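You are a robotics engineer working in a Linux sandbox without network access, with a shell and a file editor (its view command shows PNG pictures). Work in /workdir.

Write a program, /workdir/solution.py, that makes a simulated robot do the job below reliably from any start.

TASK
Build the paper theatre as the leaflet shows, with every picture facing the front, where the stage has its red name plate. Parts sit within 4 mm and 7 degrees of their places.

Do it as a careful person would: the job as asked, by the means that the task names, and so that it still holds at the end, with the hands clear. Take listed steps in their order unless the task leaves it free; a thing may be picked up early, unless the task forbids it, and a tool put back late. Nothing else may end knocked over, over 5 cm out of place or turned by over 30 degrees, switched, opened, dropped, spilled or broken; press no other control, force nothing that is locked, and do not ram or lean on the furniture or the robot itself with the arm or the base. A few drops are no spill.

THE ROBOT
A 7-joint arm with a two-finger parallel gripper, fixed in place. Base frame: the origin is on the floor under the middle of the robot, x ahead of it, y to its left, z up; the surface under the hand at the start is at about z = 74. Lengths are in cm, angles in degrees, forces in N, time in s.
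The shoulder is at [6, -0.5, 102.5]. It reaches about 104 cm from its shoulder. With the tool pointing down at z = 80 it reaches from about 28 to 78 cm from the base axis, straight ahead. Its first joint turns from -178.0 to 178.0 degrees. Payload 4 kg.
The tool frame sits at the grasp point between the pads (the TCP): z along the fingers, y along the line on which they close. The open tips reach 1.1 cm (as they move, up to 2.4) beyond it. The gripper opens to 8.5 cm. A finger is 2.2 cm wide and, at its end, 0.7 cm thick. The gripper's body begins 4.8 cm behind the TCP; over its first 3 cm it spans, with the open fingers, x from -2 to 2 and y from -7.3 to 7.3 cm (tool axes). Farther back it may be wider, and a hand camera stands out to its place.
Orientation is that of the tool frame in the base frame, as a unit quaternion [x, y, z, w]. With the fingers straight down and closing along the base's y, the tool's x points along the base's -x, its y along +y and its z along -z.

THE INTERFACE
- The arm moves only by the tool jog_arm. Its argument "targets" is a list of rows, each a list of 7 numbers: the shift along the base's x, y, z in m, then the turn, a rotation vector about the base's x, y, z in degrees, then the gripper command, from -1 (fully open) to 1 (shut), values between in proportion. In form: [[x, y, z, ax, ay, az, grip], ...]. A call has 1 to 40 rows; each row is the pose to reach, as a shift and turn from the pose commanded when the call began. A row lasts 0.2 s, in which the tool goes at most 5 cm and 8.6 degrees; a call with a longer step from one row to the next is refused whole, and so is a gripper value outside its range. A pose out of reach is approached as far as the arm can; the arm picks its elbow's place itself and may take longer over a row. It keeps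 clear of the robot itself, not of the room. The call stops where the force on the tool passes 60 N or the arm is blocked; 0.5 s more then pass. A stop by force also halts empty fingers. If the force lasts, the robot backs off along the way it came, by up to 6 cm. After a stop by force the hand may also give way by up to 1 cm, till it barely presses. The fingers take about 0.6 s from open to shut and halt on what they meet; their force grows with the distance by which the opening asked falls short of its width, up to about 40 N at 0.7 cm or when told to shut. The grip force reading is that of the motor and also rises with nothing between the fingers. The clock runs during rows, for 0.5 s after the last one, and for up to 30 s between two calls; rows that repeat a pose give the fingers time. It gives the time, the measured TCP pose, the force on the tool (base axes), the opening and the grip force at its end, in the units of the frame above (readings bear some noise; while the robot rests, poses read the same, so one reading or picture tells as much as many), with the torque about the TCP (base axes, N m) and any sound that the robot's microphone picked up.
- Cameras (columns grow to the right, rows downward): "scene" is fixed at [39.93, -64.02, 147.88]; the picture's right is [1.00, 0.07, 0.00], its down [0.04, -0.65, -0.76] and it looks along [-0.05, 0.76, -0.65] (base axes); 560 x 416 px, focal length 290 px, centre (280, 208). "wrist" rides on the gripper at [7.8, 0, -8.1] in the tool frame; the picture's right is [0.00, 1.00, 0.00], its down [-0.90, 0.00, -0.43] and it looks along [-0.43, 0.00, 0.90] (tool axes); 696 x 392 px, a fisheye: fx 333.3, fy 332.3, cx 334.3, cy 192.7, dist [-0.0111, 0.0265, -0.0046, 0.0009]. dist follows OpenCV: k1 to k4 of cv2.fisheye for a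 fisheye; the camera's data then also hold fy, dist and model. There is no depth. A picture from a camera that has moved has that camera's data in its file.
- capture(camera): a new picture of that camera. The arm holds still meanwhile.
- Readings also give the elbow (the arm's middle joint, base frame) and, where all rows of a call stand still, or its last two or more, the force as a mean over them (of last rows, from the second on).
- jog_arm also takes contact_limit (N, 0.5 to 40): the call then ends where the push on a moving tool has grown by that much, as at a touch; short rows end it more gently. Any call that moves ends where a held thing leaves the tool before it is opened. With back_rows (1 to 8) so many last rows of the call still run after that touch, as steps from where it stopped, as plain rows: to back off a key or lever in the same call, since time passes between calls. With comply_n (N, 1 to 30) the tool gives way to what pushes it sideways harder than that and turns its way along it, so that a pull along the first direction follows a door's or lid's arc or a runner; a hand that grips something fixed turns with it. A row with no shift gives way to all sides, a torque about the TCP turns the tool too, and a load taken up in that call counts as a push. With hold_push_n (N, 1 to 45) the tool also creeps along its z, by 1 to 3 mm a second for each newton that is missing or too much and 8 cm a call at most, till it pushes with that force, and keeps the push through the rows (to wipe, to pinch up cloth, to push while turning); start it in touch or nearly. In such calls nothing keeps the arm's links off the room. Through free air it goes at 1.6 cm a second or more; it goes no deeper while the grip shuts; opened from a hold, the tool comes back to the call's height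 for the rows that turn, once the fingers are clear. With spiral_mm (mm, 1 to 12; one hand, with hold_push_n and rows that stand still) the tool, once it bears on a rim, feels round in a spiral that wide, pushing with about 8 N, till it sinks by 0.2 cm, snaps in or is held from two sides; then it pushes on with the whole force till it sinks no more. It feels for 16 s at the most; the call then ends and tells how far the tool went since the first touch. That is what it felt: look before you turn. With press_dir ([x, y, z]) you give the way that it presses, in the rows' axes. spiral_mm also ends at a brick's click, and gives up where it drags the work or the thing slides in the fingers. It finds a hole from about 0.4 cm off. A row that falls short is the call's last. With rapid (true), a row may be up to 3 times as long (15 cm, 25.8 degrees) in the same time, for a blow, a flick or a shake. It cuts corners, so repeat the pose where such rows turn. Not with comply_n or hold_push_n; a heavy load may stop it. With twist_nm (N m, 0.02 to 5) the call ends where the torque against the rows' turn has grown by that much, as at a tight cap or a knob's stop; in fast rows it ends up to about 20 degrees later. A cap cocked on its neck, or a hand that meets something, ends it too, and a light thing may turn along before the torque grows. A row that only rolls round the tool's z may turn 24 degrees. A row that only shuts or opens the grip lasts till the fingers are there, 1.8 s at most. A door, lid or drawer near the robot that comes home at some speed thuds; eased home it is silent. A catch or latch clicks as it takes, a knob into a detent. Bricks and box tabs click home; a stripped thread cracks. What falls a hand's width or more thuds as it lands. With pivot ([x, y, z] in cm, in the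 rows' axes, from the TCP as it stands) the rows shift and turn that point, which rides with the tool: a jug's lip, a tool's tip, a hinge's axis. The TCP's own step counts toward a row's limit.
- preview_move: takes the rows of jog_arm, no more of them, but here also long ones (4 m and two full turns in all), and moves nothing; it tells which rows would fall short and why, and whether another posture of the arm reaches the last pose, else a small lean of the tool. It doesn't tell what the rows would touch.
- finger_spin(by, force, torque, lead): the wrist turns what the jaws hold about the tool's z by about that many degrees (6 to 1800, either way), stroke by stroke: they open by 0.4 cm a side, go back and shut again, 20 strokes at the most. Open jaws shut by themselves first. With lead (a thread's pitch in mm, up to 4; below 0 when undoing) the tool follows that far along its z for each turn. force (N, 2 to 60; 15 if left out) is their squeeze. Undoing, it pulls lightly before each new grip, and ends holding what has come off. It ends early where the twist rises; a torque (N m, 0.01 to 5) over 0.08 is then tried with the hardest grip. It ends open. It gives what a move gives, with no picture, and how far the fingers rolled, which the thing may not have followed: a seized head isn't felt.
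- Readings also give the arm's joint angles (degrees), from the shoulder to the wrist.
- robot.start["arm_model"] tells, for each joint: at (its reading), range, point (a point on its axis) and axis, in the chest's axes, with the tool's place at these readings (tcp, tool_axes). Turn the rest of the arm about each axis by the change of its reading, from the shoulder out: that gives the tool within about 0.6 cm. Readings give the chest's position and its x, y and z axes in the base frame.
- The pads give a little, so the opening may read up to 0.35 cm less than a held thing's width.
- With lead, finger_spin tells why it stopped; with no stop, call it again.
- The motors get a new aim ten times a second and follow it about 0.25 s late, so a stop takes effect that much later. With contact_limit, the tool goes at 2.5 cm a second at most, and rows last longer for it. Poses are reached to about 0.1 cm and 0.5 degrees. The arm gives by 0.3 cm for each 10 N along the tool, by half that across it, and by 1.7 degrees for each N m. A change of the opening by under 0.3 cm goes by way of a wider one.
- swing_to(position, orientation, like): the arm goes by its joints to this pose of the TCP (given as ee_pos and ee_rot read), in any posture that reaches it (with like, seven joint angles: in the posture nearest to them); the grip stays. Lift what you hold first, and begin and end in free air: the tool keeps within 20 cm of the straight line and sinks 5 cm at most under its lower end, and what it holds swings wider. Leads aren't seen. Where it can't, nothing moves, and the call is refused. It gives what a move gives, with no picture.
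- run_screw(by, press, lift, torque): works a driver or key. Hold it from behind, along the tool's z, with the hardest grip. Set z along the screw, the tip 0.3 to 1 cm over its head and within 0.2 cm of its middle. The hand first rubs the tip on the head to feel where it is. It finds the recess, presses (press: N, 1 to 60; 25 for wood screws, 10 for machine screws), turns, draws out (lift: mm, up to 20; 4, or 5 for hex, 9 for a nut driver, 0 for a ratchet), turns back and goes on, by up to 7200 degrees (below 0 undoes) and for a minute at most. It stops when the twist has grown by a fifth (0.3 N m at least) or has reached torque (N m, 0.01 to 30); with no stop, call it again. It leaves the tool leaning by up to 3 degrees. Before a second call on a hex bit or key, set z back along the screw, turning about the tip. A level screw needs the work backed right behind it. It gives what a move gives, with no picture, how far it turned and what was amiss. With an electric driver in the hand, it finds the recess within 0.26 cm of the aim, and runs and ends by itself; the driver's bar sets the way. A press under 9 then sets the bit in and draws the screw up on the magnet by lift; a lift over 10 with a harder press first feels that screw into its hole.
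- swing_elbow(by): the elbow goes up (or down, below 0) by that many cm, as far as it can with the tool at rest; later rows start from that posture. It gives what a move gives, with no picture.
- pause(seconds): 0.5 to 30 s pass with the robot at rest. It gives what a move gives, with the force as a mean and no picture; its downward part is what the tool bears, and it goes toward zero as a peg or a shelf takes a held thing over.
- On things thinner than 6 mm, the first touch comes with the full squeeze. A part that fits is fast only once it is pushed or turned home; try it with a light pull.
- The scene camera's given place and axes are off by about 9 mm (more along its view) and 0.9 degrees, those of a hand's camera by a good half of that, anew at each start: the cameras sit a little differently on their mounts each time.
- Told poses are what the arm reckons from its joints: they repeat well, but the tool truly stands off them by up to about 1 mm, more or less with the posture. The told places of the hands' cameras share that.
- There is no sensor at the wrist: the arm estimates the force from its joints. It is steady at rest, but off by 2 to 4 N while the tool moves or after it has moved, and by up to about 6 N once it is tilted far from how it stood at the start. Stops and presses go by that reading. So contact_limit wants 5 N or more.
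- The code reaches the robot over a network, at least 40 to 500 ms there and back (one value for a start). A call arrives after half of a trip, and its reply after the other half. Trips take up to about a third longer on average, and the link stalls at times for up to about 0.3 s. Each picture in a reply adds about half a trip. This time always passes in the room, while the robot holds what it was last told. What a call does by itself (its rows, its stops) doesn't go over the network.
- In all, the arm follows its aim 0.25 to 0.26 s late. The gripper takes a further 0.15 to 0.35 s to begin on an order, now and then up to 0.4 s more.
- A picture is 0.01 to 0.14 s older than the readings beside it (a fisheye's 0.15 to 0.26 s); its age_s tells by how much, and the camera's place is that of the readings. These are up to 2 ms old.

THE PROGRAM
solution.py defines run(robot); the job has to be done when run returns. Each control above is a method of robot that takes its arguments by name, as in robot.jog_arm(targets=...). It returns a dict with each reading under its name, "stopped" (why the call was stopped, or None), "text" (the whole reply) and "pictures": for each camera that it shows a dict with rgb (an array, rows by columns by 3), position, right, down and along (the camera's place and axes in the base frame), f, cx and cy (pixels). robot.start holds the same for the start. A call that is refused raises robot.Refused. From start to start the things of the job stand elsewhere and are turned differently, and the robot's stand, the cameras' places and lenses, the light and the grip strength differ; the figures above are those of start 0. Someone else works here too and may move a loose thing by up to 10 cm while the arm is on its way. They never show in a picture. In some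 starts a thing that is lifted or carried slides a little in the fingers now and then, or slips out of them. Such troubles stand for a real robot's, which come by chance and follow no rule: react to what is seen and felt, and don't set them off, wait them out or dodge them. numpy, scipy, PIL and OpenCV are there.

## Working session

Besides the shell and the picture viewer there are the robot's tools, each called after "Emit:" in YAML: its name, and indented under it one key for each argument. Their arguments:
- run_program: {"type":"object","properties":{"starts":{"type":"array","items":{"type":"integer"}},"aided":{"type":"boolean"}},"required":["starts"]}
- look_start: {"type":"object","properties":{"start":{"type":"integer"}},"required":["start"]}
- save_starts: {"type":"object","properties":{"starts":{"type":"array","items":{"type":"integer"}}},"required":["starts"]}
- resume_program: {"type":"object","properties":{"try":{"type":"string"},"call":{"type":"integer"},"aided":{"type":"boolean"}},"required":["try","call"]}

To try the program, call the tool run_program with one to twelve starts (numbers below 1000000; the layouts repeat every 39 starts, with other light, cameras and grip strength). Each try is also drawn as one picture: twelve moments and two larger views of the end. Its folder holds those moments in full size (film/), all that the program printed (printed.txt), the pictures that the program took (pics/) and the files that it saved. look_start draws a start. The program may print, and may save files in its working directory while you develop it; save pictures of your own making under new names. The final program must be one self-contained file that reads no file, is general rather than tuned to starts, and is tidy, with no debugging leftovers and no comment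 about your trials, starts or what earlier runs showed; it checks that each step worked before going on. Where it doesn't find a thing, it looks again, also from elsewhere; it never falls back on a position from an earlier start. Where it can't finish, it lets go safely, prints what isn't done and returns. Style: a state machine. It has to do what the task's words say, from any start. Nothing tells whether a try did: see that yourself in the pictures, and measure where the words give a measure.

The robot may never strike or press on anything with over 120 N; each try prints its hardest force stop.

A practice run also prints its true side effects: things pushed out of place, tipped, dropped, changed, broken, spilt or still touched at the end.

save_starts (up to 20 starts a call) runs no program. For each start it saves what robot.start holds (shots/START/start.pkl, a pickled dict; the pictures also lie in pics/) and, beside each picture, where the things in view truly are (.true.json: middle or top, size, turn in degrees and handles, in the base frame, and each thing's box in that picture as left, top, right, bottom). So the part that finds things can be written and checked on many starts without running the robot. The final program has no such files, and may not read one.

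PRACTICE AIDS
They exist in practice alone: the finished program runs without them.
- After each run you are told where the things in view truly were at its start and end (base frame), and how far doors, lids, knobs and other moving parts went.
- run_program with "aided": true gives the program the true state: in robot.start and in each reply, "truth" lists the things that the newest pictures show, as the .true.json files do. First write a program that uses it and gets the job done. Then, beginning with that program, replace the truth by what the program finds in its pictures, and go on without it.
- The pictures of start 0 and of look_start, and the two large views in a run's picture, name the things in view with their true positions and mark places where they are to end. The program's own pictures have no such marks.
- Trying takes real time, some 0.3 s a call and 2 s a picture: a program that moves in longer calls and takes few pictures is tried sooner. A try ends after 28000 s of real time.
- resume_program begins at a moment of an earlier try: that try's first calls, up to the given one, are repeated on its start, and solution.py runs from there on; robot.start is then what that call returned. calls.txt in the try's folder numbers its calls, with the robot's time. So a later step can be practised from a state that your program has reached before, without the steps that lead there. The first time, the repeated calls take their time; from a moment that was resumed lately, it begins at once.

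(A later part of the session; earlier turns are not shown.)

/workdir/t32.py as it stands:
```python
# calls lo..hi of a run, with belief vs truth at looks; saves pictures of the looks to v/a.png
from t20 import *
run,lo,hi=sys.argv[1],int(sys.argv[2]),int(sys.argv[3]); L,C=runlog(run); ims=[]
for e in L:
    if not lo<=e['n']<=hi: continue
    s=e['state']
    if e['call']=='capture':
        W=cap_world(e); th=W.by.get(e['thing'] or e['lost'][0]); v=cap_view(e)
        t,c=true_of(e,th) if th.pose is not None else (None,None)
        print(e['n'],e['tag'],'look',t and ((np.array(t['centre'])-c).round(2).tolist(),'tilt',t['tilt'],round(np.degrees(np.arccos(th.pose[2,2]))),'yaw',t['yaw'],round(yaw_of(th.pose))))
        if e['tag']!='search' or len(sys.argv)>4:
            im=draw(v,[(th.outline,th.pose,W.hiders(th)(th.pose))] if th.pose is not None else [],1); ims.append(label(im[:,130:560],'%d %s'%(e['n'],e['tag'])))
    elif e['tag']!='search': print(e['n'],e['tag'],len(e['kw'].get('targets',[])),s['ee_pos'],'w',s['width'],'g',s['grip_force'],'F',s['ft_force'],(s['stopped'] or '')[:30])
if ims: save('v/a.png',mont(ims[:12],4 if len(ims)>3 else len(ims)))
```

Emit:
run_program:
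  starts: [168,169,170,171,172,173,174,175,176]
  aided: true

```text
start 168: the program ran to its end; ended at 550 s after 363 calls; force stops 0; side effects: none; picture: runs/034_start168/film.png
truly, at the start (base frame, cm): theatre stage middle [64.2, -0.2, 75.3], turned -90.0 degrees; fountain figure middle [53.8, 26.7, 78.2], turned -91.0 degrees; armchair figure middle [53.9, 33.1, 78.0], turned -91.0 degrees; flower urn figure middle [59.8, 26.6, 78.0], turned -91.0 degrees; dancer figure middle [59.9, 33.0, 78.7], turned -91.0 degrees; footlight strip middle [65.9, 29.7, 76.7], turned -91.0 degrees; garden backdrop middle [70.2, -26.0, 81.2], turned -92.0 degrees; tree wing middle [56.9, -20.5, 81.0], turned -92.0 degrees; tree wing middle [56.6, -30.7, 81.0], turned -92.0 degrees; column wing middle [50.1, -19.7, 81.0], turned -92.0 degrees; column wing middle [49.8, -31.1, 81.0], turned -92.0 degrees; stage arch middle [63.3, -25.8, 81.2], turned -92.0 degrees; roof beam middle [63.0, 36.4, 75.9], turned 8.0 degrees; roof beam middle [46.3, 18.0, 75.1], turned 1.0 degrees; roof crest middle [72.3, 25.4, 77.2], turned -91.0 degrees; figure board middle [62.3, 25.5, 74.9], turned -91.0 degrees
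truly, at the end (base frame, cm): theatre stage middle [64.2, -0.2, 75.3], turned -90.0 degrees; armchair figure middle [65.6, 2.4, 78.4], turned -91.0 degrees; flower urn figure middle [65.6, -2.8, 78.4], turned -90.0 degrees; dancer figure middle [62.6, -0.2, 79.2], turned -90.0 degrees; footlight strip middle [57.0, -0.1, 77.1], turned -90.0 degrees; garden backdrop middle [71.2, -0.2, 81.6], turned -90.0 degrees; tree wing middle [68.5, 6.5, 81.4], turned -90.0 degrees; tree wing middle [68.3, -7.0, 81.4], turned -90.0 degrees; column wing middle [65.6, 7.1, 81.4], turned -91.0 degrees; column wing middle [65.5, -7.5, 81.4], turned -91.0 degrees; stage arch middle [59.8, -0.1, 81.6], turned -91.0 degrees; roof beam middle [65.6, 8.0, 87.7], turned -91.0 degrees; roof beam middle [65.5, -8.4, 87.7], turned -91.0 degrees; roof crest middle [61.2, -0.1, 89.7], turned -90.0 degrees
The theatre is built.
clock 550.3 cpu 57 calls 363

start 169: the program ran to its end; ended at 726 s after 365 calls; force stops 0; side effects: none; picture: runs/034_start169/film.png
truly, at the start (base frame, cm): theatre stage middle [51.7, -0.3, 75.3], turned -19.0 degrees; fountain figure middle [47.5, 26.0, 78.2], turned -90.0 degrees; armchair figure middle [47.5, 32.4, 78.0], turned -90.0 degrees; flower urn figure middle [53.5, 26.1, 78.0], turned -90.0 degrees; dancer figure middle [53.5, 32.4, 78.7], turned -90.0 degrees; footlight strip middle [59.5, 29.2, 76.7], turned -90.0 degrees; garden backdrop middle [65.1, -26.1, 81.2], turned -90.0 degrees; tree wing middle [51.7, -20.9, 81.0], turned -90.0 degrees; tree wing middle [51.7, -31.1, 81.0], turned -90.0 degrees; column wing middle [44.9, -20.3, 81.0], turned -90.0 degrees; column wing middle [44.9, -31.7, 81.0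], turned -90.0 degrees; stage arch middle [58.3, -26.1, 81.2], turned -90.0 degrees; roof beam middle [70.1, 27.9, 75.1], turned -179.0 degrees; roof beam middle [46.7, 20.2, 75.9], turned 95.0 degrees; roof crest middle [66.0, 25.0, 77.2], turned -90.0 degrees; scenery board middle [55.1, -26.0, 74.9], turned -90.0 degrees
truly, at the end (base frame, cm): theatre stage middle [51.7, -0.3, 75.3], turned -19.0 degrees; fountain figure middle [53.1, 3.7, 78.7], turned -19.0 degrees; armchair figure middle [49.7, 1.9, 78.4], turned -20.0 degrees; flower urn figure middle [54.6, 0.2, 78.4], turned -19.0 degrees; dancer figure middle [51.2, -1.8, 79.2], turned -19.0 degrees; footlight strip middle [49.4, -7.0, 77.1], turned -19.0 degrees; garden backdrop middle [54.0, 6.4, 81.6], turned -19.0 degrees; tree wing middle [46.7, 5.9, 81.4], turned -19.0 degrees; tree wing middle [59.5, 1.5, 81.4], turned -19.0 degrees; column wing middle [45.3, 3.5, 81.4], turned -19.0 degrees; column wing middle [59.1, -1.3, 81.4], turned -19.0 degrees; stage arch middle [50.2, -4.4, 81.6], turned -19.0 degrees; roof beam middle [44.4, 3.7, 87.7], turned -19.0 degrees; roof beam middle [59.9, -1.7, 87.7], turned -19.0 degrees; roof crest middle [50.7, -3.0, 89.7], turned -19.0 degrees; figure board middle [55.9, 25.0, 74.9], turned -90.0 degrees
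The theatre is built.
clock 725.8 cpu 63 calls 365

start 170: the program ran to its end; ended at 632 s after 414 calls; force stops 0; side effects: none; picture: runs/034_start170/film.png
truly, at the start (base frame, cm): theatre stage middle [55.3, -0.3, 75.3], turned -88.0 degrees; fountain figure middle [42.5, 26.0, 78.2], turned -90.0 degrees; armchair figure middle [42.5, 32.4, 78.0], turned -90.0 degrees; flower urn figure middle [48.5, 26.1, 78.0], turned -90.0 degrees; dancer figure middle [48.5, 32.4, 78.7], turned -90.0 degrees; footlight strip middle [54.5, 29.2, 76.7], turned -90.0 degrees; garden backdrop middle [61.2, -25.9, 81.2], turned -91.0 degrees; tree wing middle [47.9, -20.6, 81.0], turned -91.0 degrees; tree wing middle [47.7, -30.8, 81.0], turned -91.0 degrees; column wing middle [41.1, -19.9, 81.0], turned -91.0 degrees; column wing middle [40.9, -31.3, 81.0], turned -91.0 degrees; stage arch middle [54.4, -25.8, 81.2], turned -91.0 degrees; roof beam middle [49.3, 46.9, 75.1], turned 41.0 degrees; roof beam middle [34.6, -9.0, 75.1], turned 174.0 degrees; roof crest middle [61.0, 25.0, 77.2], turned -90.0 degrees; figure board middle [51.0, 25.0, 74.9], turned -90.0 degrees
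truly, at the end (base frame, cm): theatre stage middle [55.3, -0.3, 75.3], turned -88.0 degrees; fountain figure middle [59.6, -0.2, 78.7], turned -88.0 degrees; flower urn figure middle [56.9, -2.8, 78.4], turned -88.0 degrees; dancer figure middle [53.8, -0.3, 79.2], turned -88.0 degrees; footlight strip middle [48.2, -0.5, 77.1], turned -88.0 degrees; garden backdrop middle [62.3, 0.0, 81.6], turned -88.0 degrees; tree wing middle [59.3, 6.6, 81.4], turned -88.0 degrees; tree wing middle [59.8, -6.8, 81.4], turned -89.0 degrees; column wing middle [56.5, 7.1, 81.4], turned -88.0 degrees; column wing middle [57.0, -7.6, 81.4], turned -89.0 degrees; stage arch middle [50.9, -0.4, 81.6], turned -88.0 degrees; roof beam middle [56.9, -8.4, 87.7], turned -88.0 degrees; roof beam middle [56.4, 8.0, 87.7], turned -88.0 degrees; roof crest middle [52.3, -0.4, 89.7], turned -88.0 degrees; leaflet middle [80.3, -2.1, 87.3], turned -84.0 degrees; scenery board middle [51.2, -25.7, 74.9], turned -91.0 degrees
<23 calibrate_camera>survey ><344 miss second be>mmThe theatre is built.
clock 632.4 cpu 66 calls 414

start 171: the program ran to its end; ended at 802 s after 464 calls; force stops 0; side effects: none; picture: runs/034_start171/film.png
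truly, at the start (base frame, cm): theatre stage middle [62.1, 4.2, 75.3], turned 4.0 degrees; fountain figure middle [53.0, 33.2, 78.2], turned -89.0 degrees; armchair figure middle [52.9, 39.6, 78.0], turned -89.0 degrees; flower urn figure middle [59.0, 33.4, 78.0], turned -89.0 degrees; dancer figure middle [58.9, 39.7, 78.7], turned -89.0 degrees; footlight strip middle [65.0, 36.7, 76.7], turned -89.0 degrees; garden backdrop middle [71.1, -21.0, 81.2], turned -90.0 degrees; tree wing middle [57.6, -15.9, 81.0], turned -90.0 degrees; tree wing middle [57.6, -26.1, 81.0], turned -90.0 degrees; column wing middle [50.8, -15.3, 81.0], turned -90.0 degrees; column wing middle [50.8, -26.7, 81.0], turned -90.0 degrees; stage arch middle [64.2, -21.0, 81.2], turned -90.0 degrees; roof beam middle [46.7, 23.5, 75.1], turned -1.0 degrees; roof beam middle [62.2, 17.6, 74.6], turned -63.0 degrees; roof crest middle [71.6, 32.6, 77.2], turned -89.0 degrees; figure board middle [61.6, 32.4, 74.9], turned -89.0 degrees
truly, at the end (base frame, cm): theatre stage middle [62.1, 4.2, 75.3], turned 4.0 degrees; fountain figure middle [61.9, 8.4, 78.7], turned 4.0 degrees; armchair figure middle [59.5, 5.5, 78.4], turned 4.0 degrees; flower urn figure middle [64.6, 5.8, 78.4], turned 4.0 degrees; dancer figure middle [62.2, 2.6, 79.2], turned 4.0 degrees; footlight strip middle [62.6, -2.9, 77.1], turned 4.0 degrees; garden backdrop middle [61.7, 11.2, 81.6], turned 4.0 degrees; tree wing middle [55.2, 8.0, 81.4], turned 4.0 degrees; tree wing middle [68.5, 8.9, 81.4], turned 4.0 degrees; column wing middle [54.8, 5.1, 81.4], turned 4.0 degrees; column wing middle [69.4, 6.1, 81.4], turned 4.0 degrees; stage arch middle [62.5, -0.2, 81.6], turned 4.0 degrees; roof beam middle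 [70.3, 6.1, 87.7], turned 4.0 degrees; roof beam middle [53.9, 5.0, 87.7], turned 4.0 degrees; roof crest middle [62.3, 1.2, 89.7], turned 4.0 degrees
<179 miss backdrop><432 miss crest>The theatre is built.
clock 801.9 cpu 75 calls 464

start 172: the program ran to its end; ended at 2275 s after 854 calls; force stops 0; side effects: none; picture: runs/034_start172/film.png
truly, at the start (base frame, cm): theatre stage middle [58.0, 4.5, 75.3], turned -90.0 degrees; fountain figure middle [46.0, 35.2, 78.2], turned -90.0 degrees; armchair figure middle [46.0, 41.6, 78.0], turned -90.0 degrees; flower urn figure middle [52.0, 35.2, 78.0], turned -90.0 degrees; dancer figure middle [52.0, 41.6, 78.7], turned -90.0 degrees; footlight strip middle [58.0, 38.4, 76.7], turned -90.0 degrees; garden backdrop middle [66.1, -21.0, 81.2], turned -90.0 degrees; tree wing middle [52.6, -15.9, 81.0], turned -90.0 degrees; tree wing middle [52.6, -26.1, 81.0], turned -90.0 degrees; column wing middle [45.8, -15.3, 81.0], turned -90.0 degrees; column wing middle [45.8, -26.7, 81.0], turned -90.0 degrees; stage arch middle [59.2, -21.0, 81.2], turned -90.0 degrees; roof beam middle [70.4, 3.8, 75.1], turned -167.0 degrees; roof beam middle [44.0, 0.6, 75.1], turned -22.0 degrees; roof crest middle [64.5, 34.1, 77.2], turned -90.0 degrees; scenery board middle [56.0, -21.0, 74.9], turned -90.0 degrees
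truly, at the end (base frame, cm): theatre stage middle [58.0, 4.5, 75.3], turned -90.0 degrees; fountain figure middle [62.2, 4.5, 78.7], turned -90.0 degrees; armchair figure middle [56.2, 25.0, 74.9], turned -90.0 degrees; flower urn figure middle [59.4, 1.9, 78.4], turned -89.0 degrees; dancer figure middle [56.4, 4.5, 79.2], turned -89.0 degrees; footlight strip middle [50.8, 4.5, 77.1], turned -90.0 degrees; garden backdrop middle [65.0, 4.6, 81.6], turned -90.0 degrees; tree wing middle [62.2, 11.2, 81.4], turned -89.0 degrees; tree wing middle [62.2, -2.2, 81.4], turned -90.0 degrees; column wing middle [59.4, 11.9, 81.4], turned -90.0 degrees; column wing middle [59.4, -2.8, 81.4], turned -90.0 degrees; stage arch middle [53.6, 4.6, 81.6], turned -90.0 degrees; roof beam middle [49.9, 23.9, 76.0], turned 90.0 degrees; roof beam middle [49.9, 28.0, 75.9], turned -89.0 degrees; roof crest middle [64.5, 34.2, 77.2], turned -90.0 degrees; figure board middle [54.5, 34.2, 74.9], turned -90.0 degrees
<52 miss fountain>[75 carry armchair LEFT]<76 carry>search armchair><117 lift>search armchair><490 miss backdrop><614 verify>search armchair>Stopped: could not find room for the hand at the next part. Not in place: armchair, crest, first beam, second beam.
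clock 2274.5 cpu 1491 calls 854

start 173: the program ran to its end; ended at 754 s after 452 calls; force stops 0; side effects: none; picture: runs/034_start173/film.png
truly, at the start (base frame, cm): theatre stage middle [70.2, 8.6, 75.3], turned -89.0 degrees; fountain figure middle [58.3, 35.9, 78.2], turned -89.0 degrees; armchair figure middle [58.2, 42.3, 78.0], turned -89.0 degrees; flower urn figure middle [64.3, 36.0, 78.0], turned -89.0 degrees; dancer figure middle [64.2, 42.4, 78.7], turned -89.0 degrees; footlight strip middle [70.2, 39.3, 76.7], turned -89.0 degrees; garden backdrop middle [76.1, -16.0, 81.2], turned -90.0 degrees; tree wing middle [62.6, -10.9, 81.0], turned -90.0 degrees; tree wing middle [62.6, -21.1, 81.0], turned -90.0 degrees; column wing middle [55.8, -10.3, 81.0], turned -90.0 degrees; column wing middle [55.8, -21.7, 81.0], turned -90.0 degrees; stage arch middle [69.2, -16.0, 81.2], turned -90.0 degrees; roof beam middle [53.9, 46.1, 75.9], turned 166.0 degrees; roof beam middle [65.5, 23.1, 75.9], turned -94.0 degrees; roof crest middle [76.8, 35.1, 77.2], turned -89.0 degrees; scenery board middle [66.0, -16.0, 74.9], turned -90.0 degrees
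truly, at the end (base frame, cm): theatre stage middle [70.2, 8.6, 75.3], turned -89.0 degrees; fountain figure middle [74.4, 8.6, 78.7], turned -89.0 degrees; armchair figure middle [71.6, 11.3, 78.4], turned -89.0 degrees; flower urn figure middle [71.7, 6.1, 78.4], turned -89.0 degrees; dancer figure middle [68.7, 8.6, 79.2], turned -89.0 degrees; footlight strip middle [63.1, 8.4, 77.1], turned -89.0 degrees; garden backdrop middle [77.2, 8.8, 81.6], turned -89.0 degrees; tree wing middle [74.3, 15.4, 81.4], turned -89.0 degrees; tree wing middle [74.6, 1.9, 81.4], turned -88.0 degrees; column wing middle [71.5, 15.9, 81.4], turned -89.0 degrees; column wing middle [71.8, 1.3, 81.4], turned -88.0 degrees; stage arch middle [65.8, 8.5, 81.6], turned -89.0 degrees; roof beam middle [71.7, 0.5, 87.7], turned -89.0 degrees; roof beam middle [71.3, 16.8, 87.7], turned -89.0 degrees; roof crest middle [67.2, 8.6, 89.7], turned -88.0 degrees
<248 miss right col><294 lift>lower_back first bea><297 lower_back>search first bea><321 lift>lower_back first bea><324 lower_back>search first bea>[373 carry second be LEFT]<374 carry>search second be>The theatre is built.
clock 754.1 cpu 73 calls 452

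start 174: the program ran to its end; ended at 1152 s after 555 calls; force stops 0; side effects: pt crest on the floor; picture: runs/034_start174/film.png
truly, at the start (base frame, cm): theatre stage middle [53.6, 8.6, 75.3], turned -89.0 degrees; fountain figure middle [43.1, 36.7, 78.2], turned -91.0 degrees; armchair figure middle [43.1, 43.1, 78.0], turned -91.0 degrees; flower urn figure middle [49.1, 36.7, 78.0], turned -91.0 degrees; dancer figure middle [49.1, 43.1, 78.7], turned -91.0 degrees; footlight strip middle [55.1, 39.8, 76.7], turned -91.0 degrees; garden backdrop middle [60.9, -15.9, 81.2], turned -91.0 degrees; tree wing middle [47.5, -10.6, 81.0], turned -91.0 degrees; tree wing middle [47.4, -20.8, 81.0], turned -91.0 degrees; column wing middle [40.7, -9.9, 81.0], turned -91.0 degrees; column wing middle [40.5, -21.3, 81.0], turned -91.0 degrees; stage arch middle [54.0, -15.8, 81.2], turned -91.0 degrees; roof beam middle [48.0, 30.2, 75.9], turned -91.0 degrees; roof beam middle [36.1, 23.8, 75.1], turned -161.0 degrees; roof crest middle [61.6, 35.6, 77.2], turned -91.0 degrees; figure board middle [51.6, 35.7, 74.9], turned -91.0 degrees
truly, at the end (base frame, cm): theatre stage middle [53.6, 8.6, 75.3], turned -89.0 degrees; fountain figure middle [57.8, 8.7, 78.7], turned -89.0 degrees; armchair figure middle [54.9, 11.3, 78.4], turned -89.0 degrees; flower urn figure middle [55.0, 6.0, 78.4], turned -89.0 degrees; dancer figure middle [52.0, 8.7, 79.2], turned -89.0 degrees; footlight strip middle [46.4, 8.5, 77.1], turned -89.0 degrees; garden backdrop middle [60.6, 8.7, 81.6], turned -89.0 degrees; tree wing middle [57.7, 15.5, 81.4], turned -89.0 degrees; tree wing middle [57.9, 2.0, 81.4], turned -89.0 degrees; column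 wing middle [54.9, 16.0, 81.4], turned -89.0 degrees; column wing middle [55.1, 1.3, 81.4], turned -89.0 degrees; stage arch middle [49.2, 8.6, 81.6], turned -89.0 degrees; roof beam middle [55.0, 0.4, 87.7], turned -89.0 degrees; roof beam middle [54.7, 16.9, 87.7], turned -89.0 degrees; roof crest middle [9.1, -33.3, 0.1], turned -110.0 degrees; scenery board middle [50.5, -15.5, 74.9], turned -91.0 degrees
[335 carry crest LEFT]<336 carry>search crest><364 carry>search scenery b>[378 carry crest LEFT]<379 carry>search crest><428 miss crest>mmm[449 insert crest LEFT]<450 insert>search crest>Stopped: could not find room for the hand at the next part. Not in place: crest.
clock 1152.2 cpu 357 calls 555

start 175: the program ran to its end; ended at 711 s after 393 calls; force stops 0; side effects: none; picture: runs/034_start175/film.png
truly, at the start (base frame, cm): theatre stage middle [58.0, 13.4, 75.3], turned 166.0 degrees; fountain figure middle [47.5, 41.0, 78.2], turned -90.0 degrees; armchair figure middle [47.5, 47.4, 78.0], turned -90.0 degrees; flower urn figure middle [53.5, 41.1, 78.0], turned -90.0 degrees; dancer figure middle [53.5, 47.4, 78.7], turned -90.0 degrees; footlight strip middle [59.5, 44.2, 76.7], turned -90.0 degrees; garden backdrop middle [66.0, -11.0, 81.2], turned -90.0 degrees; tree wing middle [52.6, -5.9, 81.0], turned -90.0 degrees; tree wing middle [52.6, -16.1, 81.0], turned -90.0 degrees; column wing middle [45.8, -5.3, 81.0], turned -90.0 degrees; column wing middle [45.8, -16.7, 81.0], turned -90.0 degrees; stage arch middle [59.2, -11.0, 81.2], turned -90.0 degrees; roof beam middle [77.5, 44.2, 75.1], turned -55.0 degrees; roof beam middle [39.8, 30.5, 75.1], turned -174.0 degrees; roof crest middle [66.0, 40.0,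 77.2], turned -90.0 degrees; scenery board middle [56.0, -11.0, 74.9], turned -90.0 degrees
truly, at the end (base frame, cm): theatre stage middle [58.0, 13.4, 75.3], turned 166.0 degrees; armchair figure middle [60.1, 11.4, 78.4], turned 166.0 degrees; dancer figure middle [58.4, 14.9, 79.2], turned 166.0 degrees; footlight strip middle [59.7, 20.4, 77.1], turned 166.0 degrees; garden backdrop middle [56.2, 6.7, 81.6], turned 166.0 degrees; tree wing middle [63.5, 7.7, 81.4], turned 166.0 degrees; tree wing middle [50.4, 11.1, 81.4], turned 166.0 degrees; column wing middle [64.7, 10.3, 81.4], turned 166.0 degrees; column wing middle [50.6, 13.9, 81.4], turned 166.0 degrees; stage arch middle [59.1, 17.7, 81.6], turned 166.0 degrees; roof beam middle [49.7, 14.2, 87.7], turned 166.0 degrees; roof beam middle [65.6, 10.2, 87.7], turned 165.0 degrees; roof crest middle [58.8, 16.3, 89.7], turned 166.0 degrees
[153 carry backdrop LEFT]<154 carry>search backdrop>The theatre is built.
clock 710.6 cpu 104 calls 393

start 176: the program ran to its end; ended at 634 s after 372 calls; force stops 0; side effects: none; picture: runs/034_start176/film.png
truly, at the start (base frame, cm): theatre stage middle [61.9, 19.8, 75.3], turned 1.0 degrees; fountain figure middle [52.5, 45.1, 78.2], turned -95.0 degrees; armchair figure middle [53.0, 51.5, 78.0], turned -95.0 degrees; flower urn figure middle [58.5, 44.6, 78.0], turned -95.0 degrees; dancer figure middle [59.0, 50.9, 78.7], turned -95.0 degrees; footlight strip middle [64.7, 47.2, 76.7], turned -95.0 degrees; garden backdrop middle [71.1, -4.6, 81.2], turned -89.0 degrees; tree wing middle [57.5, 0.2, 81.0], turned -89.0 degrees; tree wing middle [57.8, -10.0, 81.0], turned -89.0 degrees; column wing middle [50.7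, 0.7, 81.0], turned -89.0 degrees; column wing middle [51.0, -10.7, 81.0], turned -89.0 degrees; stage arch middle [64.2, -4.7, 81.2], turned -89.0 degrees; roof beam middle [46.8, 44.2, 75.7], turned 18.0 degrees; roof beam middle [67.8, 43.3, 75.9], turned -14.0 degrees; roof crest middle [70.8, 42.4, 77.2], turned -95.0 degrees
truly, at the end (base frame, cm): theatre stage middle [61.9, 19.8, 75.3], turned 1.0 degrees; fountain figure middle [61.8, 24.0, 78.7], turned 1.0 degrees; armchair figure middle [59.3, 21.2, 78.4], turned 1.0 degrees; flower urn figure middle [64.4, 21.2, 78.4], turned 1.0 degrees; dancer figure middle [61.9, 18.2, 79.2], turned 1.0 degrees; footlight strip middle [62.0, 12.6, 77.1], turned 1.0 degrees; garden backdrop middle [61.7, 26.8, 81.6], turned 1.0 degrees; tree wing middle [55.1, 23.9, 81.4], turned 1.0 degrees; tree wing middle [68.5, 24.1, 81.4], turned 1.0 degrees; column wing middle [54.5, 21.0, 81.4], turned 1.0 degrees; column wing middle [69.2, 21.3, 81.4], turned 1.0 degrees; stage arch middle [62.0, 15.4, 81.6], turned 1.0 degrees; roof beam middle [53.6, 20.9, 87.7], turned 1.0 degrees; roof beam middle [70.1, 21.3, 87.7], turned 1.0 degrees; roof crest middle [61.9, 16.8, 89.7], turned 2.0 degrees
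The theatre is built.
clock 634.0 cpu 61 calls 372
```

```bash
cd /workdir && export OMP_NUM_THREADS=1 OPENBLAS_NUM_THREADS=1; cat src/f_stray.py; timeout 300 python t32.py 034_start174 328 452 | cut -c1-130 | grep -v "search look" | awk 'NR<400' | grep -v "align [0-9]"
```

```text
# ------------------------------------------------------------------ planning for a card that has fallen

REGRIP = 6.0


def runs(row):
    """The start and end of each stretch of True in a row."""
    return np.flatnonzero(np.diff(row, prepend=False, append=False)).reshape(-1, 2)


def rim_grasps(card):
    """Grasps across a card, from rim to rim, with the finger tips level with its far face or beyond it.
    The pads' corners get a better bite on a thin rim than their ends do."""
    solid, grasps, cell = card.solids[0], [], 0.05
    ticks = np.arange(-14, 14, cell)
    grid = np.stack(np.meshgrid(ticks, ticks, [0], indexing="ij"), -1)[:, :, 0]
    for face, turn, pitch, beyond in product(card.faces, (0, 90), (0, -28, 28, -40, 40, -50, 50), (0, 0.5, 1.1)):
        frame = face @ pose(turn=(0, 0, turn))
        material, centre = solid.inplane(at(frame, grid)) < 0, at(inv(frame), card.spots.mean(0))
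        height = 1.1 * abs(np.sin(np.radians(pitch))) - CARD_THICKNESS - beyond
        on_pad = at(inv(pose((0, 0, height), (0, pitch, 0))), grid[:, 0] * (1, 0, 0) - (0, 0, 0.05))
        touching = np.flatnonzero((np.abs(on_pad[:, 0]) < 1.1) & (on_pad[:, 2] > 0))
        half, middle = len(touching) // 2, ticks[touching].mean()
        for row in range(40, len(ticks) - 40, 8):
            before, here, after = (runs(material[i - half:i + half + 1].any(0)) for i in (row - 5, row, row + 5))
            if not len(before) == len(here) == len(after) or (here[1:, 0] - here[:-1, 1] < 2.5 / cell).any():
                continue
            for ends, slant in zip(ticks[here], cell * np.maximum(abs(before - here), abs(after - here)).max(1)):
                width = ends[1] - ends[0]
                if 1.5 < width < 7.0 and slant < 0.11:
                    cost = (1.5 + 20 * slant + 0.3 / (half * cell + 0.1) + (0 if beyond else max(40 - abs(pitch), 0) / 5)
                            + 0.1 * np.hypot(ticks[row] - centre[0], ends.mean() - centre[1]))
                    centred = frame @ pose((0, ends.mean(), 0))
                    tools = [pinch(solid, centred, width, (ticks[row] - middle, height), pitch, side)[0] for side in (0, 180)]
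                    grasps += [Grasp(tool, width, cost, on_rim=True) for tool in tools
                               if solid.distance(at(tool, BODY[::5])).min() > 1.0]
    return grasps


@cache
def stray_grasps(card):
    grasps = face_grasps(card, (0, 90, 180, 270), (*CARD_LEANS, -12, 12, -24, 24)) + rim_grasps(card)
    return sorted(grasps, key=lambda grasp: grasp.cost)


def stands(world, card, turns):
    """Goals with a card, turned so in its plane, in an empty slot.  The stage's slots have wider mouths."""
    obstacles, goals = world.solids(but=[card]), []
    for (slot, carrier, owner), turn, facing in product(world.slots(), turns, (0, 180)):
        R = pose(turn=(0, 0, facing)) @ pose(turn=(0, turn, 0))
        outline = at(R, card.outline[:, 0])
        sunk = outline[:, 2] < outline[:, 2].min() + slot.depth - 0.05
        left, right = outline[sunk, 0].min(), outline[sunk, 0].max()
        if owner is card and not turn:
            local = (card.seat if carrier is world.stage else card.rack) @ R
        elif (owner is card or owner.carrier is not carrier) and right - left < slot.length - (0.3 if turn else 0):
            local = slot.floor @ pose((-(left + right) / 2, 0, -outline[:, 2].min())) @ R
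        else:
            continue
        above = at(carrier.pose @ local, card.outline[outline[:, 2] > outline[:, 2].min() + slot.depth + 0.7, 0])
        if all(solid.distance(at(inv(T), above)).min() > 0.6 for solid, T in obstacles):
            goals.append(Goal(carrier, local, slot.depth, (0.0 if carrier is world.stage else 3.0) + (2.0 if turn else 0.0)))
    return goals


def flat_spots(world, card):
    """Goals with a card lying flat on the stage, a board or empty holders, far from all that stands."""
    cell, low = 0.25, Plan.LOW
    size = tuple(((Plan.HIGH - low) / cell).astype(int)[::-1])
    ground, free = np.zeros(size, np.float32), np.ones(size, np.uint8)
    for thing in world.things:
        for solid, T in thing.placed_solids() if thing is not card and thing.pose is not None else ():
            corners = at(T, solid.corners)
            hull = cv2.convexHull(((corners[:, :2] - low) / cell).astype(np.int32))
            cv2.fillConvexPoly(*((ground, hull, corners[:, 2].max()) if thing in world.slabs else (free, hull, 0)))
    room, bumps = cv2.distanceTransform(free, cv2.DIST_L2, 5) * cell, cv2.dilate(ground, np.ones((5, 5), np.uint8))
    places = low + cell * np.argwhere(ground[::4, ::4].T) * 4
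    ways, goals = np.array([heading(angle) for angle in range(0, 360, 45)]), []
    for yaw in range(0, 360, 30):
        R = pose(turn=(0, 0, yaw)) @ pose(turn=(-90 * np.sign(-card.pose[2, 1] or 1), 0, 0)) @ pose(-card.spots.mean(0))
        spots = at(R, card.spots[::1 + len(card.spots) // 150])[:, :2]
        column, row = ((places[:, None] + spots - low) / cell).astype(int).clip(0, np.array(size[::-1]) - 1).T
        top = bumps[row, column].max(0)
        borne = ground[row, column] > top - 0.05
        steady = np.where(borne[..., None], (spots @ ways.T)[:, None], 0).max(0).min(1) > 0.8
        space = np.minimum(room[row, column].min(0), 9.0) * steady + 0.01 * borne.mean(0)
        for _ in range(3):
            best = space.argmax()
            if space[best] > 1.5:
                goals.append(Goal(world.table, pose((*places[best], top[best] + CARD_THICKNESS / 2)) @ R, cost=1.0))
            space[np.linalg.norm(places - places[best], axis=1) < 7] = 0
    return goals


def stray_onward(world, card):
    """The next step toward having a fallen card in its seat: there at once, or to where it can be taken better."""
    card.grasps, goals = stray_grasps(card), card_seats(world, card)
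    for regrips, stops in enumerate((stands(world, card, (0,)), stands(world, card, (90, -90)), flat_spots(world, card))):
        best = best_transfer(world, card, goals)
        if best and best.cost < (regrips + 2) * REGRIP:
            return best
        onward = [best_transfer(world, card, goals, stop.pose, 40.0) for stop in stops]
        goals += [Goal(stop.carrier, raised(stop.local, drop), stop.depth, stop.cost + REGRIP + rest.cost + drop)
                  for stop, rest in zip(stops, onward) if rest for drop in ((0, 0.5) if stop.depth else (0, 0.5, 1.1))]
    return best_transfer(world, card, goals)


def card_onward(world, card):
    if card.carrier is not card.board:
        return stray_onward(world, card)
    return best_transfer(world, card, card_seats(world, card))


# ------------------------------------------------------------------ the order of the steps


def next_transfer(world):
    """The next pick and place in the leaflet's order, or one that clears the way for it."""
    card, *later = [card for card in world.cards[:-1] if card.carrier is not world.stage] or [world.crest]
    loose = [beam for beam in world.beams if beam.carrier is not world.stage]
    if card is world.crest and loose and card.pose[2, 3] > TABLE_Z + WING_TOP:
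        return best_transfer(world, card, [Goal(card.board, card.rack, HOLDER_HEIGHT)])
    if card is world.crest and loose:
        taken = [np.sign(beam.local[0, 3]) for beam in world.beams if beam not in loose]
        seats = [beam_seat(side) for side in (-1, 1) if side not in taken]
        loose.sort(key=lambda beam: beam.carrier is None)
        return next(filter(None, (beam_onward(world, beam, seats) for beam in loose)), None)
    untouched = sorted((beam for beam in loose if beam.carrier is None),
                       key=lambda beam: np.linalg.norm((beam.pose - card.pose)[:2, 3]))
    early = (beam_aside(world, beam, False) for beam in untouched if hemmed_in(world, beam, card))
    in_the_way = (beam_aside(world, beam, False) for beam in untouched)
    out_of_turn = (card_onward(world, other) for other in later)
    return next(filter(None, early), None) or card_onward(world, card) or next(filter(None, chain(in_the_way, out_of_turn)), None)
328 approach look ([0.04, 0.07, 0.0], 'tilt', 0, 0, 'yaw', -91.0, -91)
329 approach 6 [61.55, 35.51, 82.89] w 2.2 g 0.0 F [-0.8, -0.9, 1.0] 
330 approach look ([0.05, 0.02, 0.1], 'tilt', 0, 0, 'yaw', -91.0, -91)
331 grip 11 [61.6, 35.5, 78.82] w 2.2 g 0.1 F [-1.2, 1.4, -2.6] 
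332 grip 1 [61.58, 35.5, 78.84] w 0.2 g 23.7 F [-1.5, 1.6, -1.9] 
333 lift 6 [61.63, 35.53, 80.77] w 0.2 g 23.3 F [-0.5, 0.9, -2.2] 
334 lift look ([-0.03, -0.02, -0.01], 'tilt', 0, 0, 'yaw', -91.0, -91)
335 carry 14 [61.29, 34.28, 95.42] w 0.0 g 23.5 F [-0.7, -1.2, -0.9] stopped in row 7: the held thi
350 approach 11 [59.08, 32.3, 94.34] w 8.52 g 0.0 F [-1.2, 2.4, -2.6] 
351 approach 0 [59.13, 32.29, 94.39] w 8.52 g 0.1 F [-1.0, 0.9, -1.9] 
352 approach 1 [59.12, 32.29, 94.38] w 5.44 g 0.0 F [-0.5, 1.6, -1.5] 
353 approach look ([-0.03, -0.04, -0.07], 'tilt', 105, 105, 'yaw', -91.0, -91)
354 approach 7 [58.96, 33.47, 79.36] w 5.44 g 0.1 F [-0.5, 1.9, -2.0] 
355 approach look ([-0.09, -0.08, -0.09], 'tilt', 105, 104, 'yaw', -91.0, -91)
356 grip 14 [59.22, 32.36, 77.79] w 5.44 g 0.7 F [0.0, 0.4, -0.8] stopped in row 14: the force o
357 grip 3 [59.23, 32.37, 77.97] w 5.44 g 0.1 F [0.5, 0.2, -2.5] 
358 grip 2 [59.24, 32.37, 77.97] w 3.84 g 0.1 F [0.5, 0.2, -2.7] 
359 grip 3 [59.24, 32.37, 77.98] w 3.44 g 14.4 F [0.7, -0.1, -2.3] 
360 lift 6 [59.24, 32.4, 79.96] w 3.44 g 14.2 F [-0.6, 1.2, -1.4] 
361 lift look ([-0.07, 0.01, -0.01], 'tilt', 106, 105, 'yaw', -90.0, -91)
362 carry 24 [43.04, -10.47, 97.68] w 3.44 g 14.1 F [-1.3, 1.4, -0.1] 
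363 carry look ([0.03, -0.02, -0.01], 'tilt', 89, 88, 'yaw', -15.0, -14)
378 carry 30 [45.14, -15.36, 97.85] w 3.04 g 0.0 F [0.6, 1.0, -0.8] stopped in row 10: the held th
408 approach 40 [52.6, -20.49, 93.8] w 8.52 g 0.0 F [-2.4, 1.7, -1.1] 
409 approach 1 [52.6, -20.49, 93.8] w 6.8 g 0.1 F [-2.5, 1.7, -1.2] 
410 approach look ([-0.0, 0.02, -0.0], 'tilt', 90, 90, 'yaw', -123.0, -123)
411 approach 7 [51.26, -22.47, 79.54] w 6.8 g 0.1 F [-1.2, 1.0, -3.5] 
412 approach look ([0.04, 0.01, -0.0], 'tilt', 90, 90, 'yaw', -123.0, -123)
413 grip 18 [52.56, -20.48, 76.76] w 6.8 g 0.2 F [-0.8, 1.0, -3.4] 
414 grip 3 [52.58, -20.51, 77.28] w 6.8 g 0.0 F [-0.8, 1.9, -2.5] 
415 grip 2 [52.62, -20.53, 77.32] w 5.24 g 1.5 F [0.2, 0.7, -0.5] 
416 grip 3 [52.57, -20.51, 77.37] w 4.8 g 14.7 F [-0.3, 1.9, 1.4] 
417 lift 6 [52.55, -20.5, 79.35] w 4.8 g 14.3 F [-1.6, 1.8, -2.8] 
418 lift look ([0.05, 0.04, 0.02], 'tilt', 90, 90, 'yaw', -124.0, -123)
419 carry 21 [42.66, -10.87, 101.55] w 4.8 g 14.5 F [-1.0, 0.0, -1.0] 
420 carry look ([0.57, -0.03, -0.2], 'tilt', 90, 90, 'yaw', -172.0, -177)
421 carry 6 [42.3, -10.58, 88.99] w 4.8 g 14.2 F [-1.2, 1.2, -1.0] 
422 align look ([0.65, -0.04, -0.14], 'tilt', 90, 90, 'yaw', -174.0, 12)
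424 align look ([0.61, 0.02, -0.16], 'tilt', 90, 90, 'yaw', -174.0, 24)
426 align look ([0.51, 0.04, -0.63], 'tilt', 90, 90, 'yaw', -170.0, 112)
427 insert 13 [42.04, -10.6, 86.03] w 4.8 g 14.2 F [0.2, 1.4, -0.5] stopped in row 5: the force on
428 note_miss 6 [42.04, -10.62, 88.2] w 4.8 g 14.8 F [0.0, 1.2, -1.5] 
429 align look ([0.25, -0.06, -0.41], 'tilt', 90, 90, 'yaw', -159.0, -16)
431 align look ([0.08, -0.07, -0.63], 'tilt', 89, 90, 'yaw', -171.0, 123)
433 note_miss 6 [41.41, -10.49, 88.2] w 4.8 g 14.9 F [-1.4, 2.2, -0.7] 
434 align look ([-0.21, -0.06, -0.92], 'tilt', 90, 90, 'yaw', -165.0, -70)
436 align look ([-0.53, -0.29, -0.83], 'tilt', 89, 90, 'yaw', -163.0, 14)
438 note_miss 6 [41.0, -10.6, 88.23] w 4.8 g 14.4 F [-0.6, 1.4, -0.3] 
439 align look ([-0.8, -0.41, -0.82], 'tilt', 90, 90, 'yaw', -157.0, 2)
441 align look ([-0.79, -0.46, -0.86], 'tilt', 89, 90, 'yaw', -159.0, -22)
443 note_miss 6 [40.66, -10.63, 88.21] w 4.8 g 14.1 F [-1.4, 2.9, -0.6] 
444 align look ([-0.78, -0.47, -0.84], 'tilt', 90, 90, 'yaw', -152.0, -5)
446 align look ([-0.77, -0.52, -0.96], 'tilt', 89, 90, 'yaw', -158.0, -146)
448 align look ([-0.88, -0.49, -0.6], 'tilt', 89, 90, 'yaw', -160.0, 23)
449 insert 14 [40.33, -11.01, 83.32] w 4.24 g 0.1 F [0.7, 0.8, -0.7] stopped in row 13: the held th
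```

View /workdir/v/a.png

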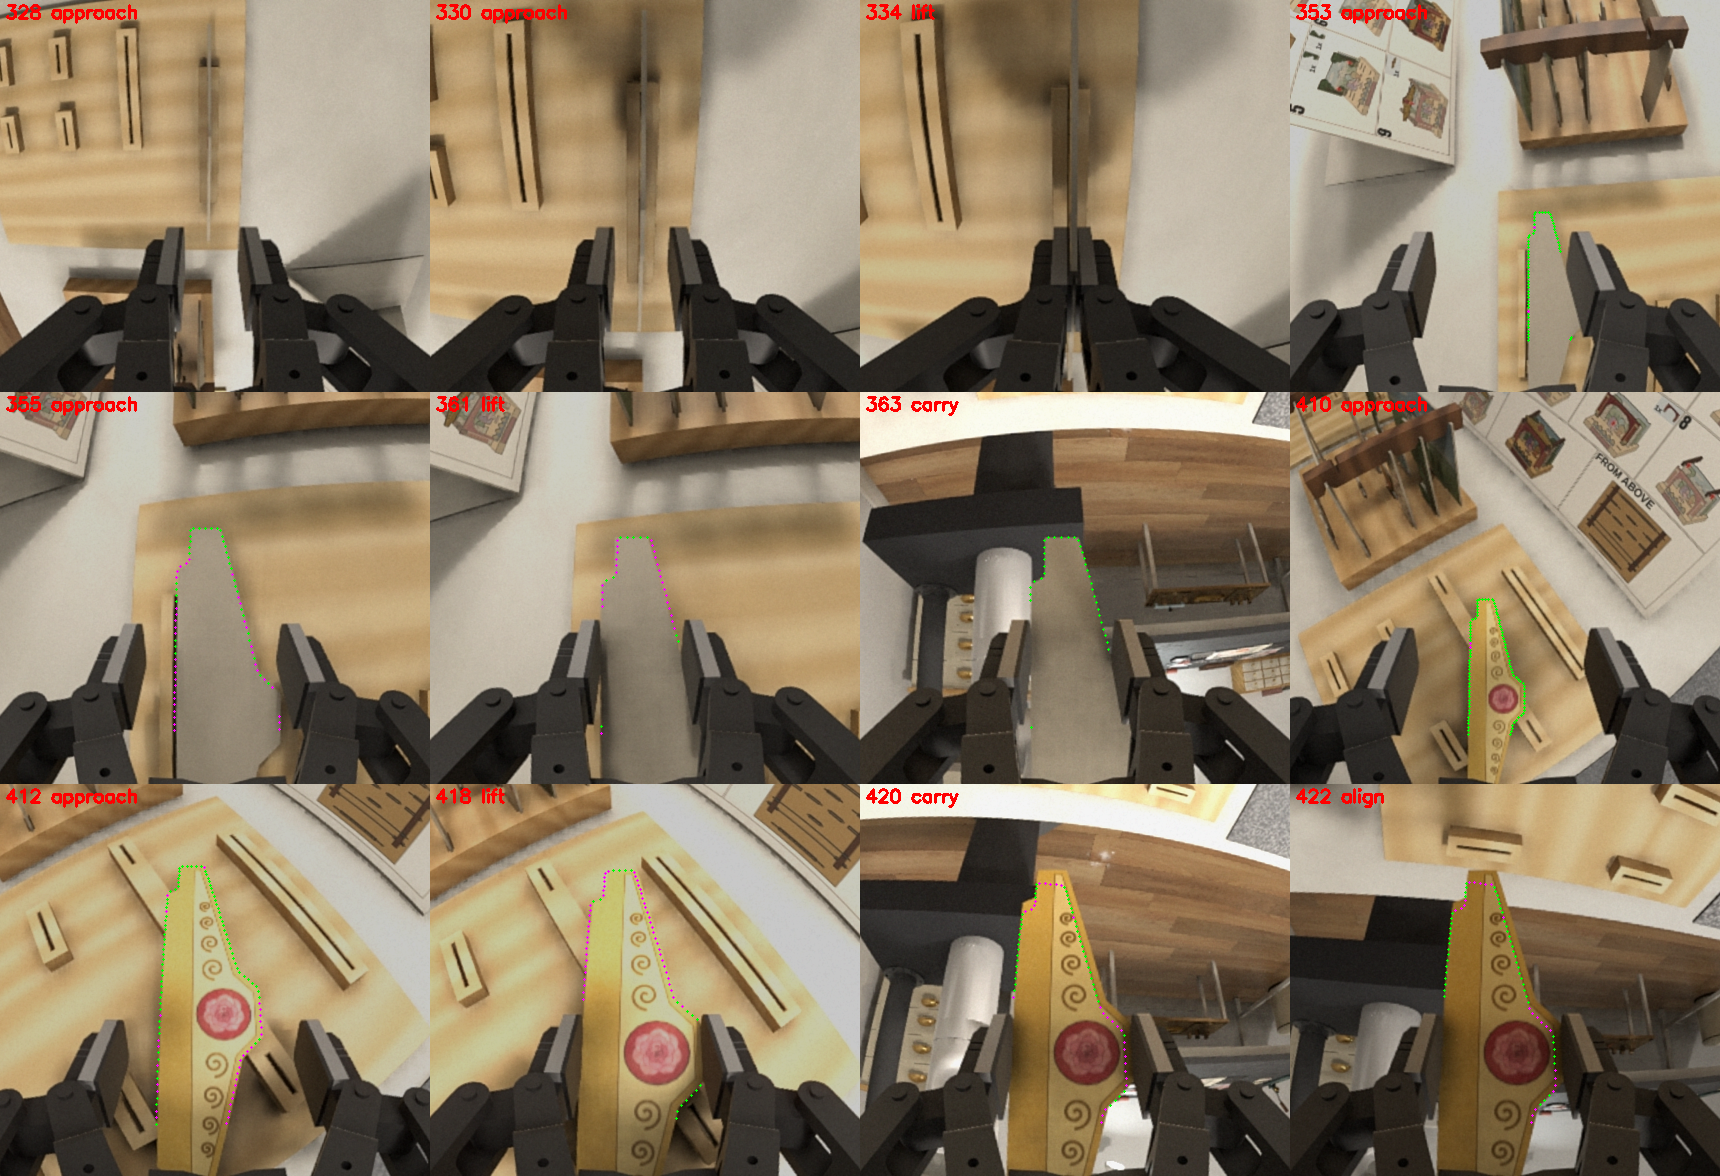

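```bash
cd /workdir && export OMP_NUM_THREADS=1 OPENBLAS_NUM_THREADS=1; timeout 300 python t32.py 034_start172 72 150 | cut -c1-130 | grep -v "align [0-9]"; cat src/e_stray.py | sed -n '150,215p'
```

```text
72 grip 1 [45.99, 42.23, 80.33] w 0.19 g 24.2 F [0.2, -1.1, -0.3] 
73 lift 6 [46.06, 42.21, 82.35] w 0.19 g 24.2 F [-0.5, -1.1, -0.5] 
74 lift look ([-0.06, 0.03, -0.01], 'tilt', 0, 0, 'yaw', -90.0, -90)
75 carry 16 [58.46, 10.13, 96.05] w 0.0 g 24.1 F [-0.4, -3.1, -0.4] stopped in row 15: the held th
79 search look None
81 search look None
83 search look None
85 search look None
87 search look None
89 search look None
94 search look None
96 search look None
98 search look None
100 search look None
102 search look None
104 search look None
105 approach 39 [55.86, 25.13, 92.92] w 8.52 g 0.0 F [-0.7, -1.2, -0.7] 
106 approach 1 [55.85, 25.13, 92.93] w 8.52 g 0.1 F [-0.8, -1.3, -0.7] 
107 approach look ([0.14, -0.16, 0.0], 'tilt', 90, 90, 'yaw', -90.0, -90)
108 approach 7 [55.89, 25.13, 78.32] w 8.52 g 0.0 F [-0.1, -0.3, -2.4] 
109 approach look ([0.14, -0.16, 0.0], 'tilt', 90, 90, 'yaw', -90.0, -90)
110 grip 16 [55.94, 25.14, 75.93] w 8.52 g 0.6 F [-2.3, -0.8, -1.0] stopped in row 15: the force o
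111 grip 3 [55.92, 25.13, 76.54] w 8.52 g 0.1 F [-1.7, -0.3, -1.4] 
112 grip 2 [55.92, 25.13, 76.53] w 6.84 g 0.0 F [-1.5, -0.6, -1.3] 
113 grip 3 [56.03, 25.17, 76.92] w 5.83 g 1.7 F [0.1, -0.9, 3.8] 
114 grip 3 [56.06, 25.21, 76.97] w 5.69 g 1.4 F [0.2, 0.0, 4.5] 
115 grip 3 [56.02, 25.2, 77.03] w 5.45 g 2.0 F [-1.4, -1.2, 5.5] 
116 lift 6 [55.85, 25.17, 78.57] w 5.35 g 0.1 F [0.2, -1.3, -1.4] 
120 search look None
122 search look None
124 search look None
126 search look None
128 search look None
130 search look None
135 search look None
137 search look None
139 search look None
141 search look None
143 search look None
145 search look None
150 search look ([0.27, 0.02, -0.0], 'tilt', 90, 90, 'yaw', -90.0, -90)
    return turned_to_show(world, thing, levelled(world, thing, best, views), views)


LEVELS = TABLE_Z + CARD_THICKNESS / 2 + np.array([0, BOARD_SIZE[2], BOARD_SIZE[2] + HOLDER_HEIGHT, STAGE_SIZE[2]])


def levelled(world, card, found, views):
    """The fit with the card exactly level, if it seems to lie flat on the table, a board, holders or the stage."""
    T, centre = found.pose, card.spots.mean(0)
    heights = at(T, card.spots)[:, 2]
    level = LEVELS[np.abs(LEVELS - heights.mean()).argmin()]
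    if np.ptp(heights) > 0.55 or abs(heights.mean() - level) > 0.4:
        return found
    T = pose(turn=np.degrees(np.cross(T[:3, 1], (0, 0, np.sign(T[2, 1]))))) @ T
    T[:3, 3] += (*at(found.pose, centre)[:2], level) - at(T, centre)
    lying = fit(card.outline, T, views, world.hiders(card), level_spread(T), (4, 3, 2))
    return lying if lying.match > found.match - 0.12 else found


def refit_stray(world, card, views, spread=FREE):
    """Where a loose card is, if that is near where it is thought to be."""
    solids, T = world.hiders(card), card.pose
    fits = [fit(card.outline, start, views, solids, spread, (5, 3, 2, 2))
            for start in (T, seek(card.outline, T, views, solids(T), 1.0, 8.0))]
    return levelled(world, card, max(fits, key=lambda found: found.match), views)


def find_again(world, thing, views, centre):
    """Searches views from all round a place for a thing, beginning where it is thought to be."""
    if thing in world.slabs:
        found = refit(world, thing, views, 2.5)
        return found if convincing(found) else find_slab(world, thing, views)
    if thing.pose is not None:
        found = (refit_beam if thing in world.beams else refit_stray)(world, thing, views)
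        if convincing(found, 0.65):
            return (turned_right if thing in world.beams else turned_to_show)(world, thing, found, views)
    thing.put(None)
    found = find_beam(world, thing, views) if thing in world.beams else Fit(None)
    if found.match < 0.65:
        found = max(found, find_stray(world, thing, views, centre), key=lambda found: found.match)
    return found


def at_home(world, part, T, home):
    """Whether a part at the pose T sits right at its place.  A beam may still sway along its length."""
    offset, corners = inv(home) @ T, part.solids[0].corners
    moves = at(offset, corners) - corners
    play = (0.75, 0.35) if part in world.beams else (0.35, 0.3)
    return (np.abs(moves.mean(0)[:2]) < play).all() and np.abs(moves[:, 2]).max() < 0.35 and np.linalg.norm(turn_of(offset)) < 6


def settle(world, part, T):
    """Notes where a part has been found: in its seat, in its holder, or loose."""
    beam = part in world.beams
    homes = ([(world.stage, beam_seat(side)) for side in (-1, 1)] if beam else
             [(world.stage, part.seat), (part.board, part.rack)])
    for carrier, local in homes:
        if at_home(world, part, T, carrier.pose @ local):
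            return part.put(T if beam else carrier.pose @ local, carrier)
    part.put(T, None if beam else world.table)
```

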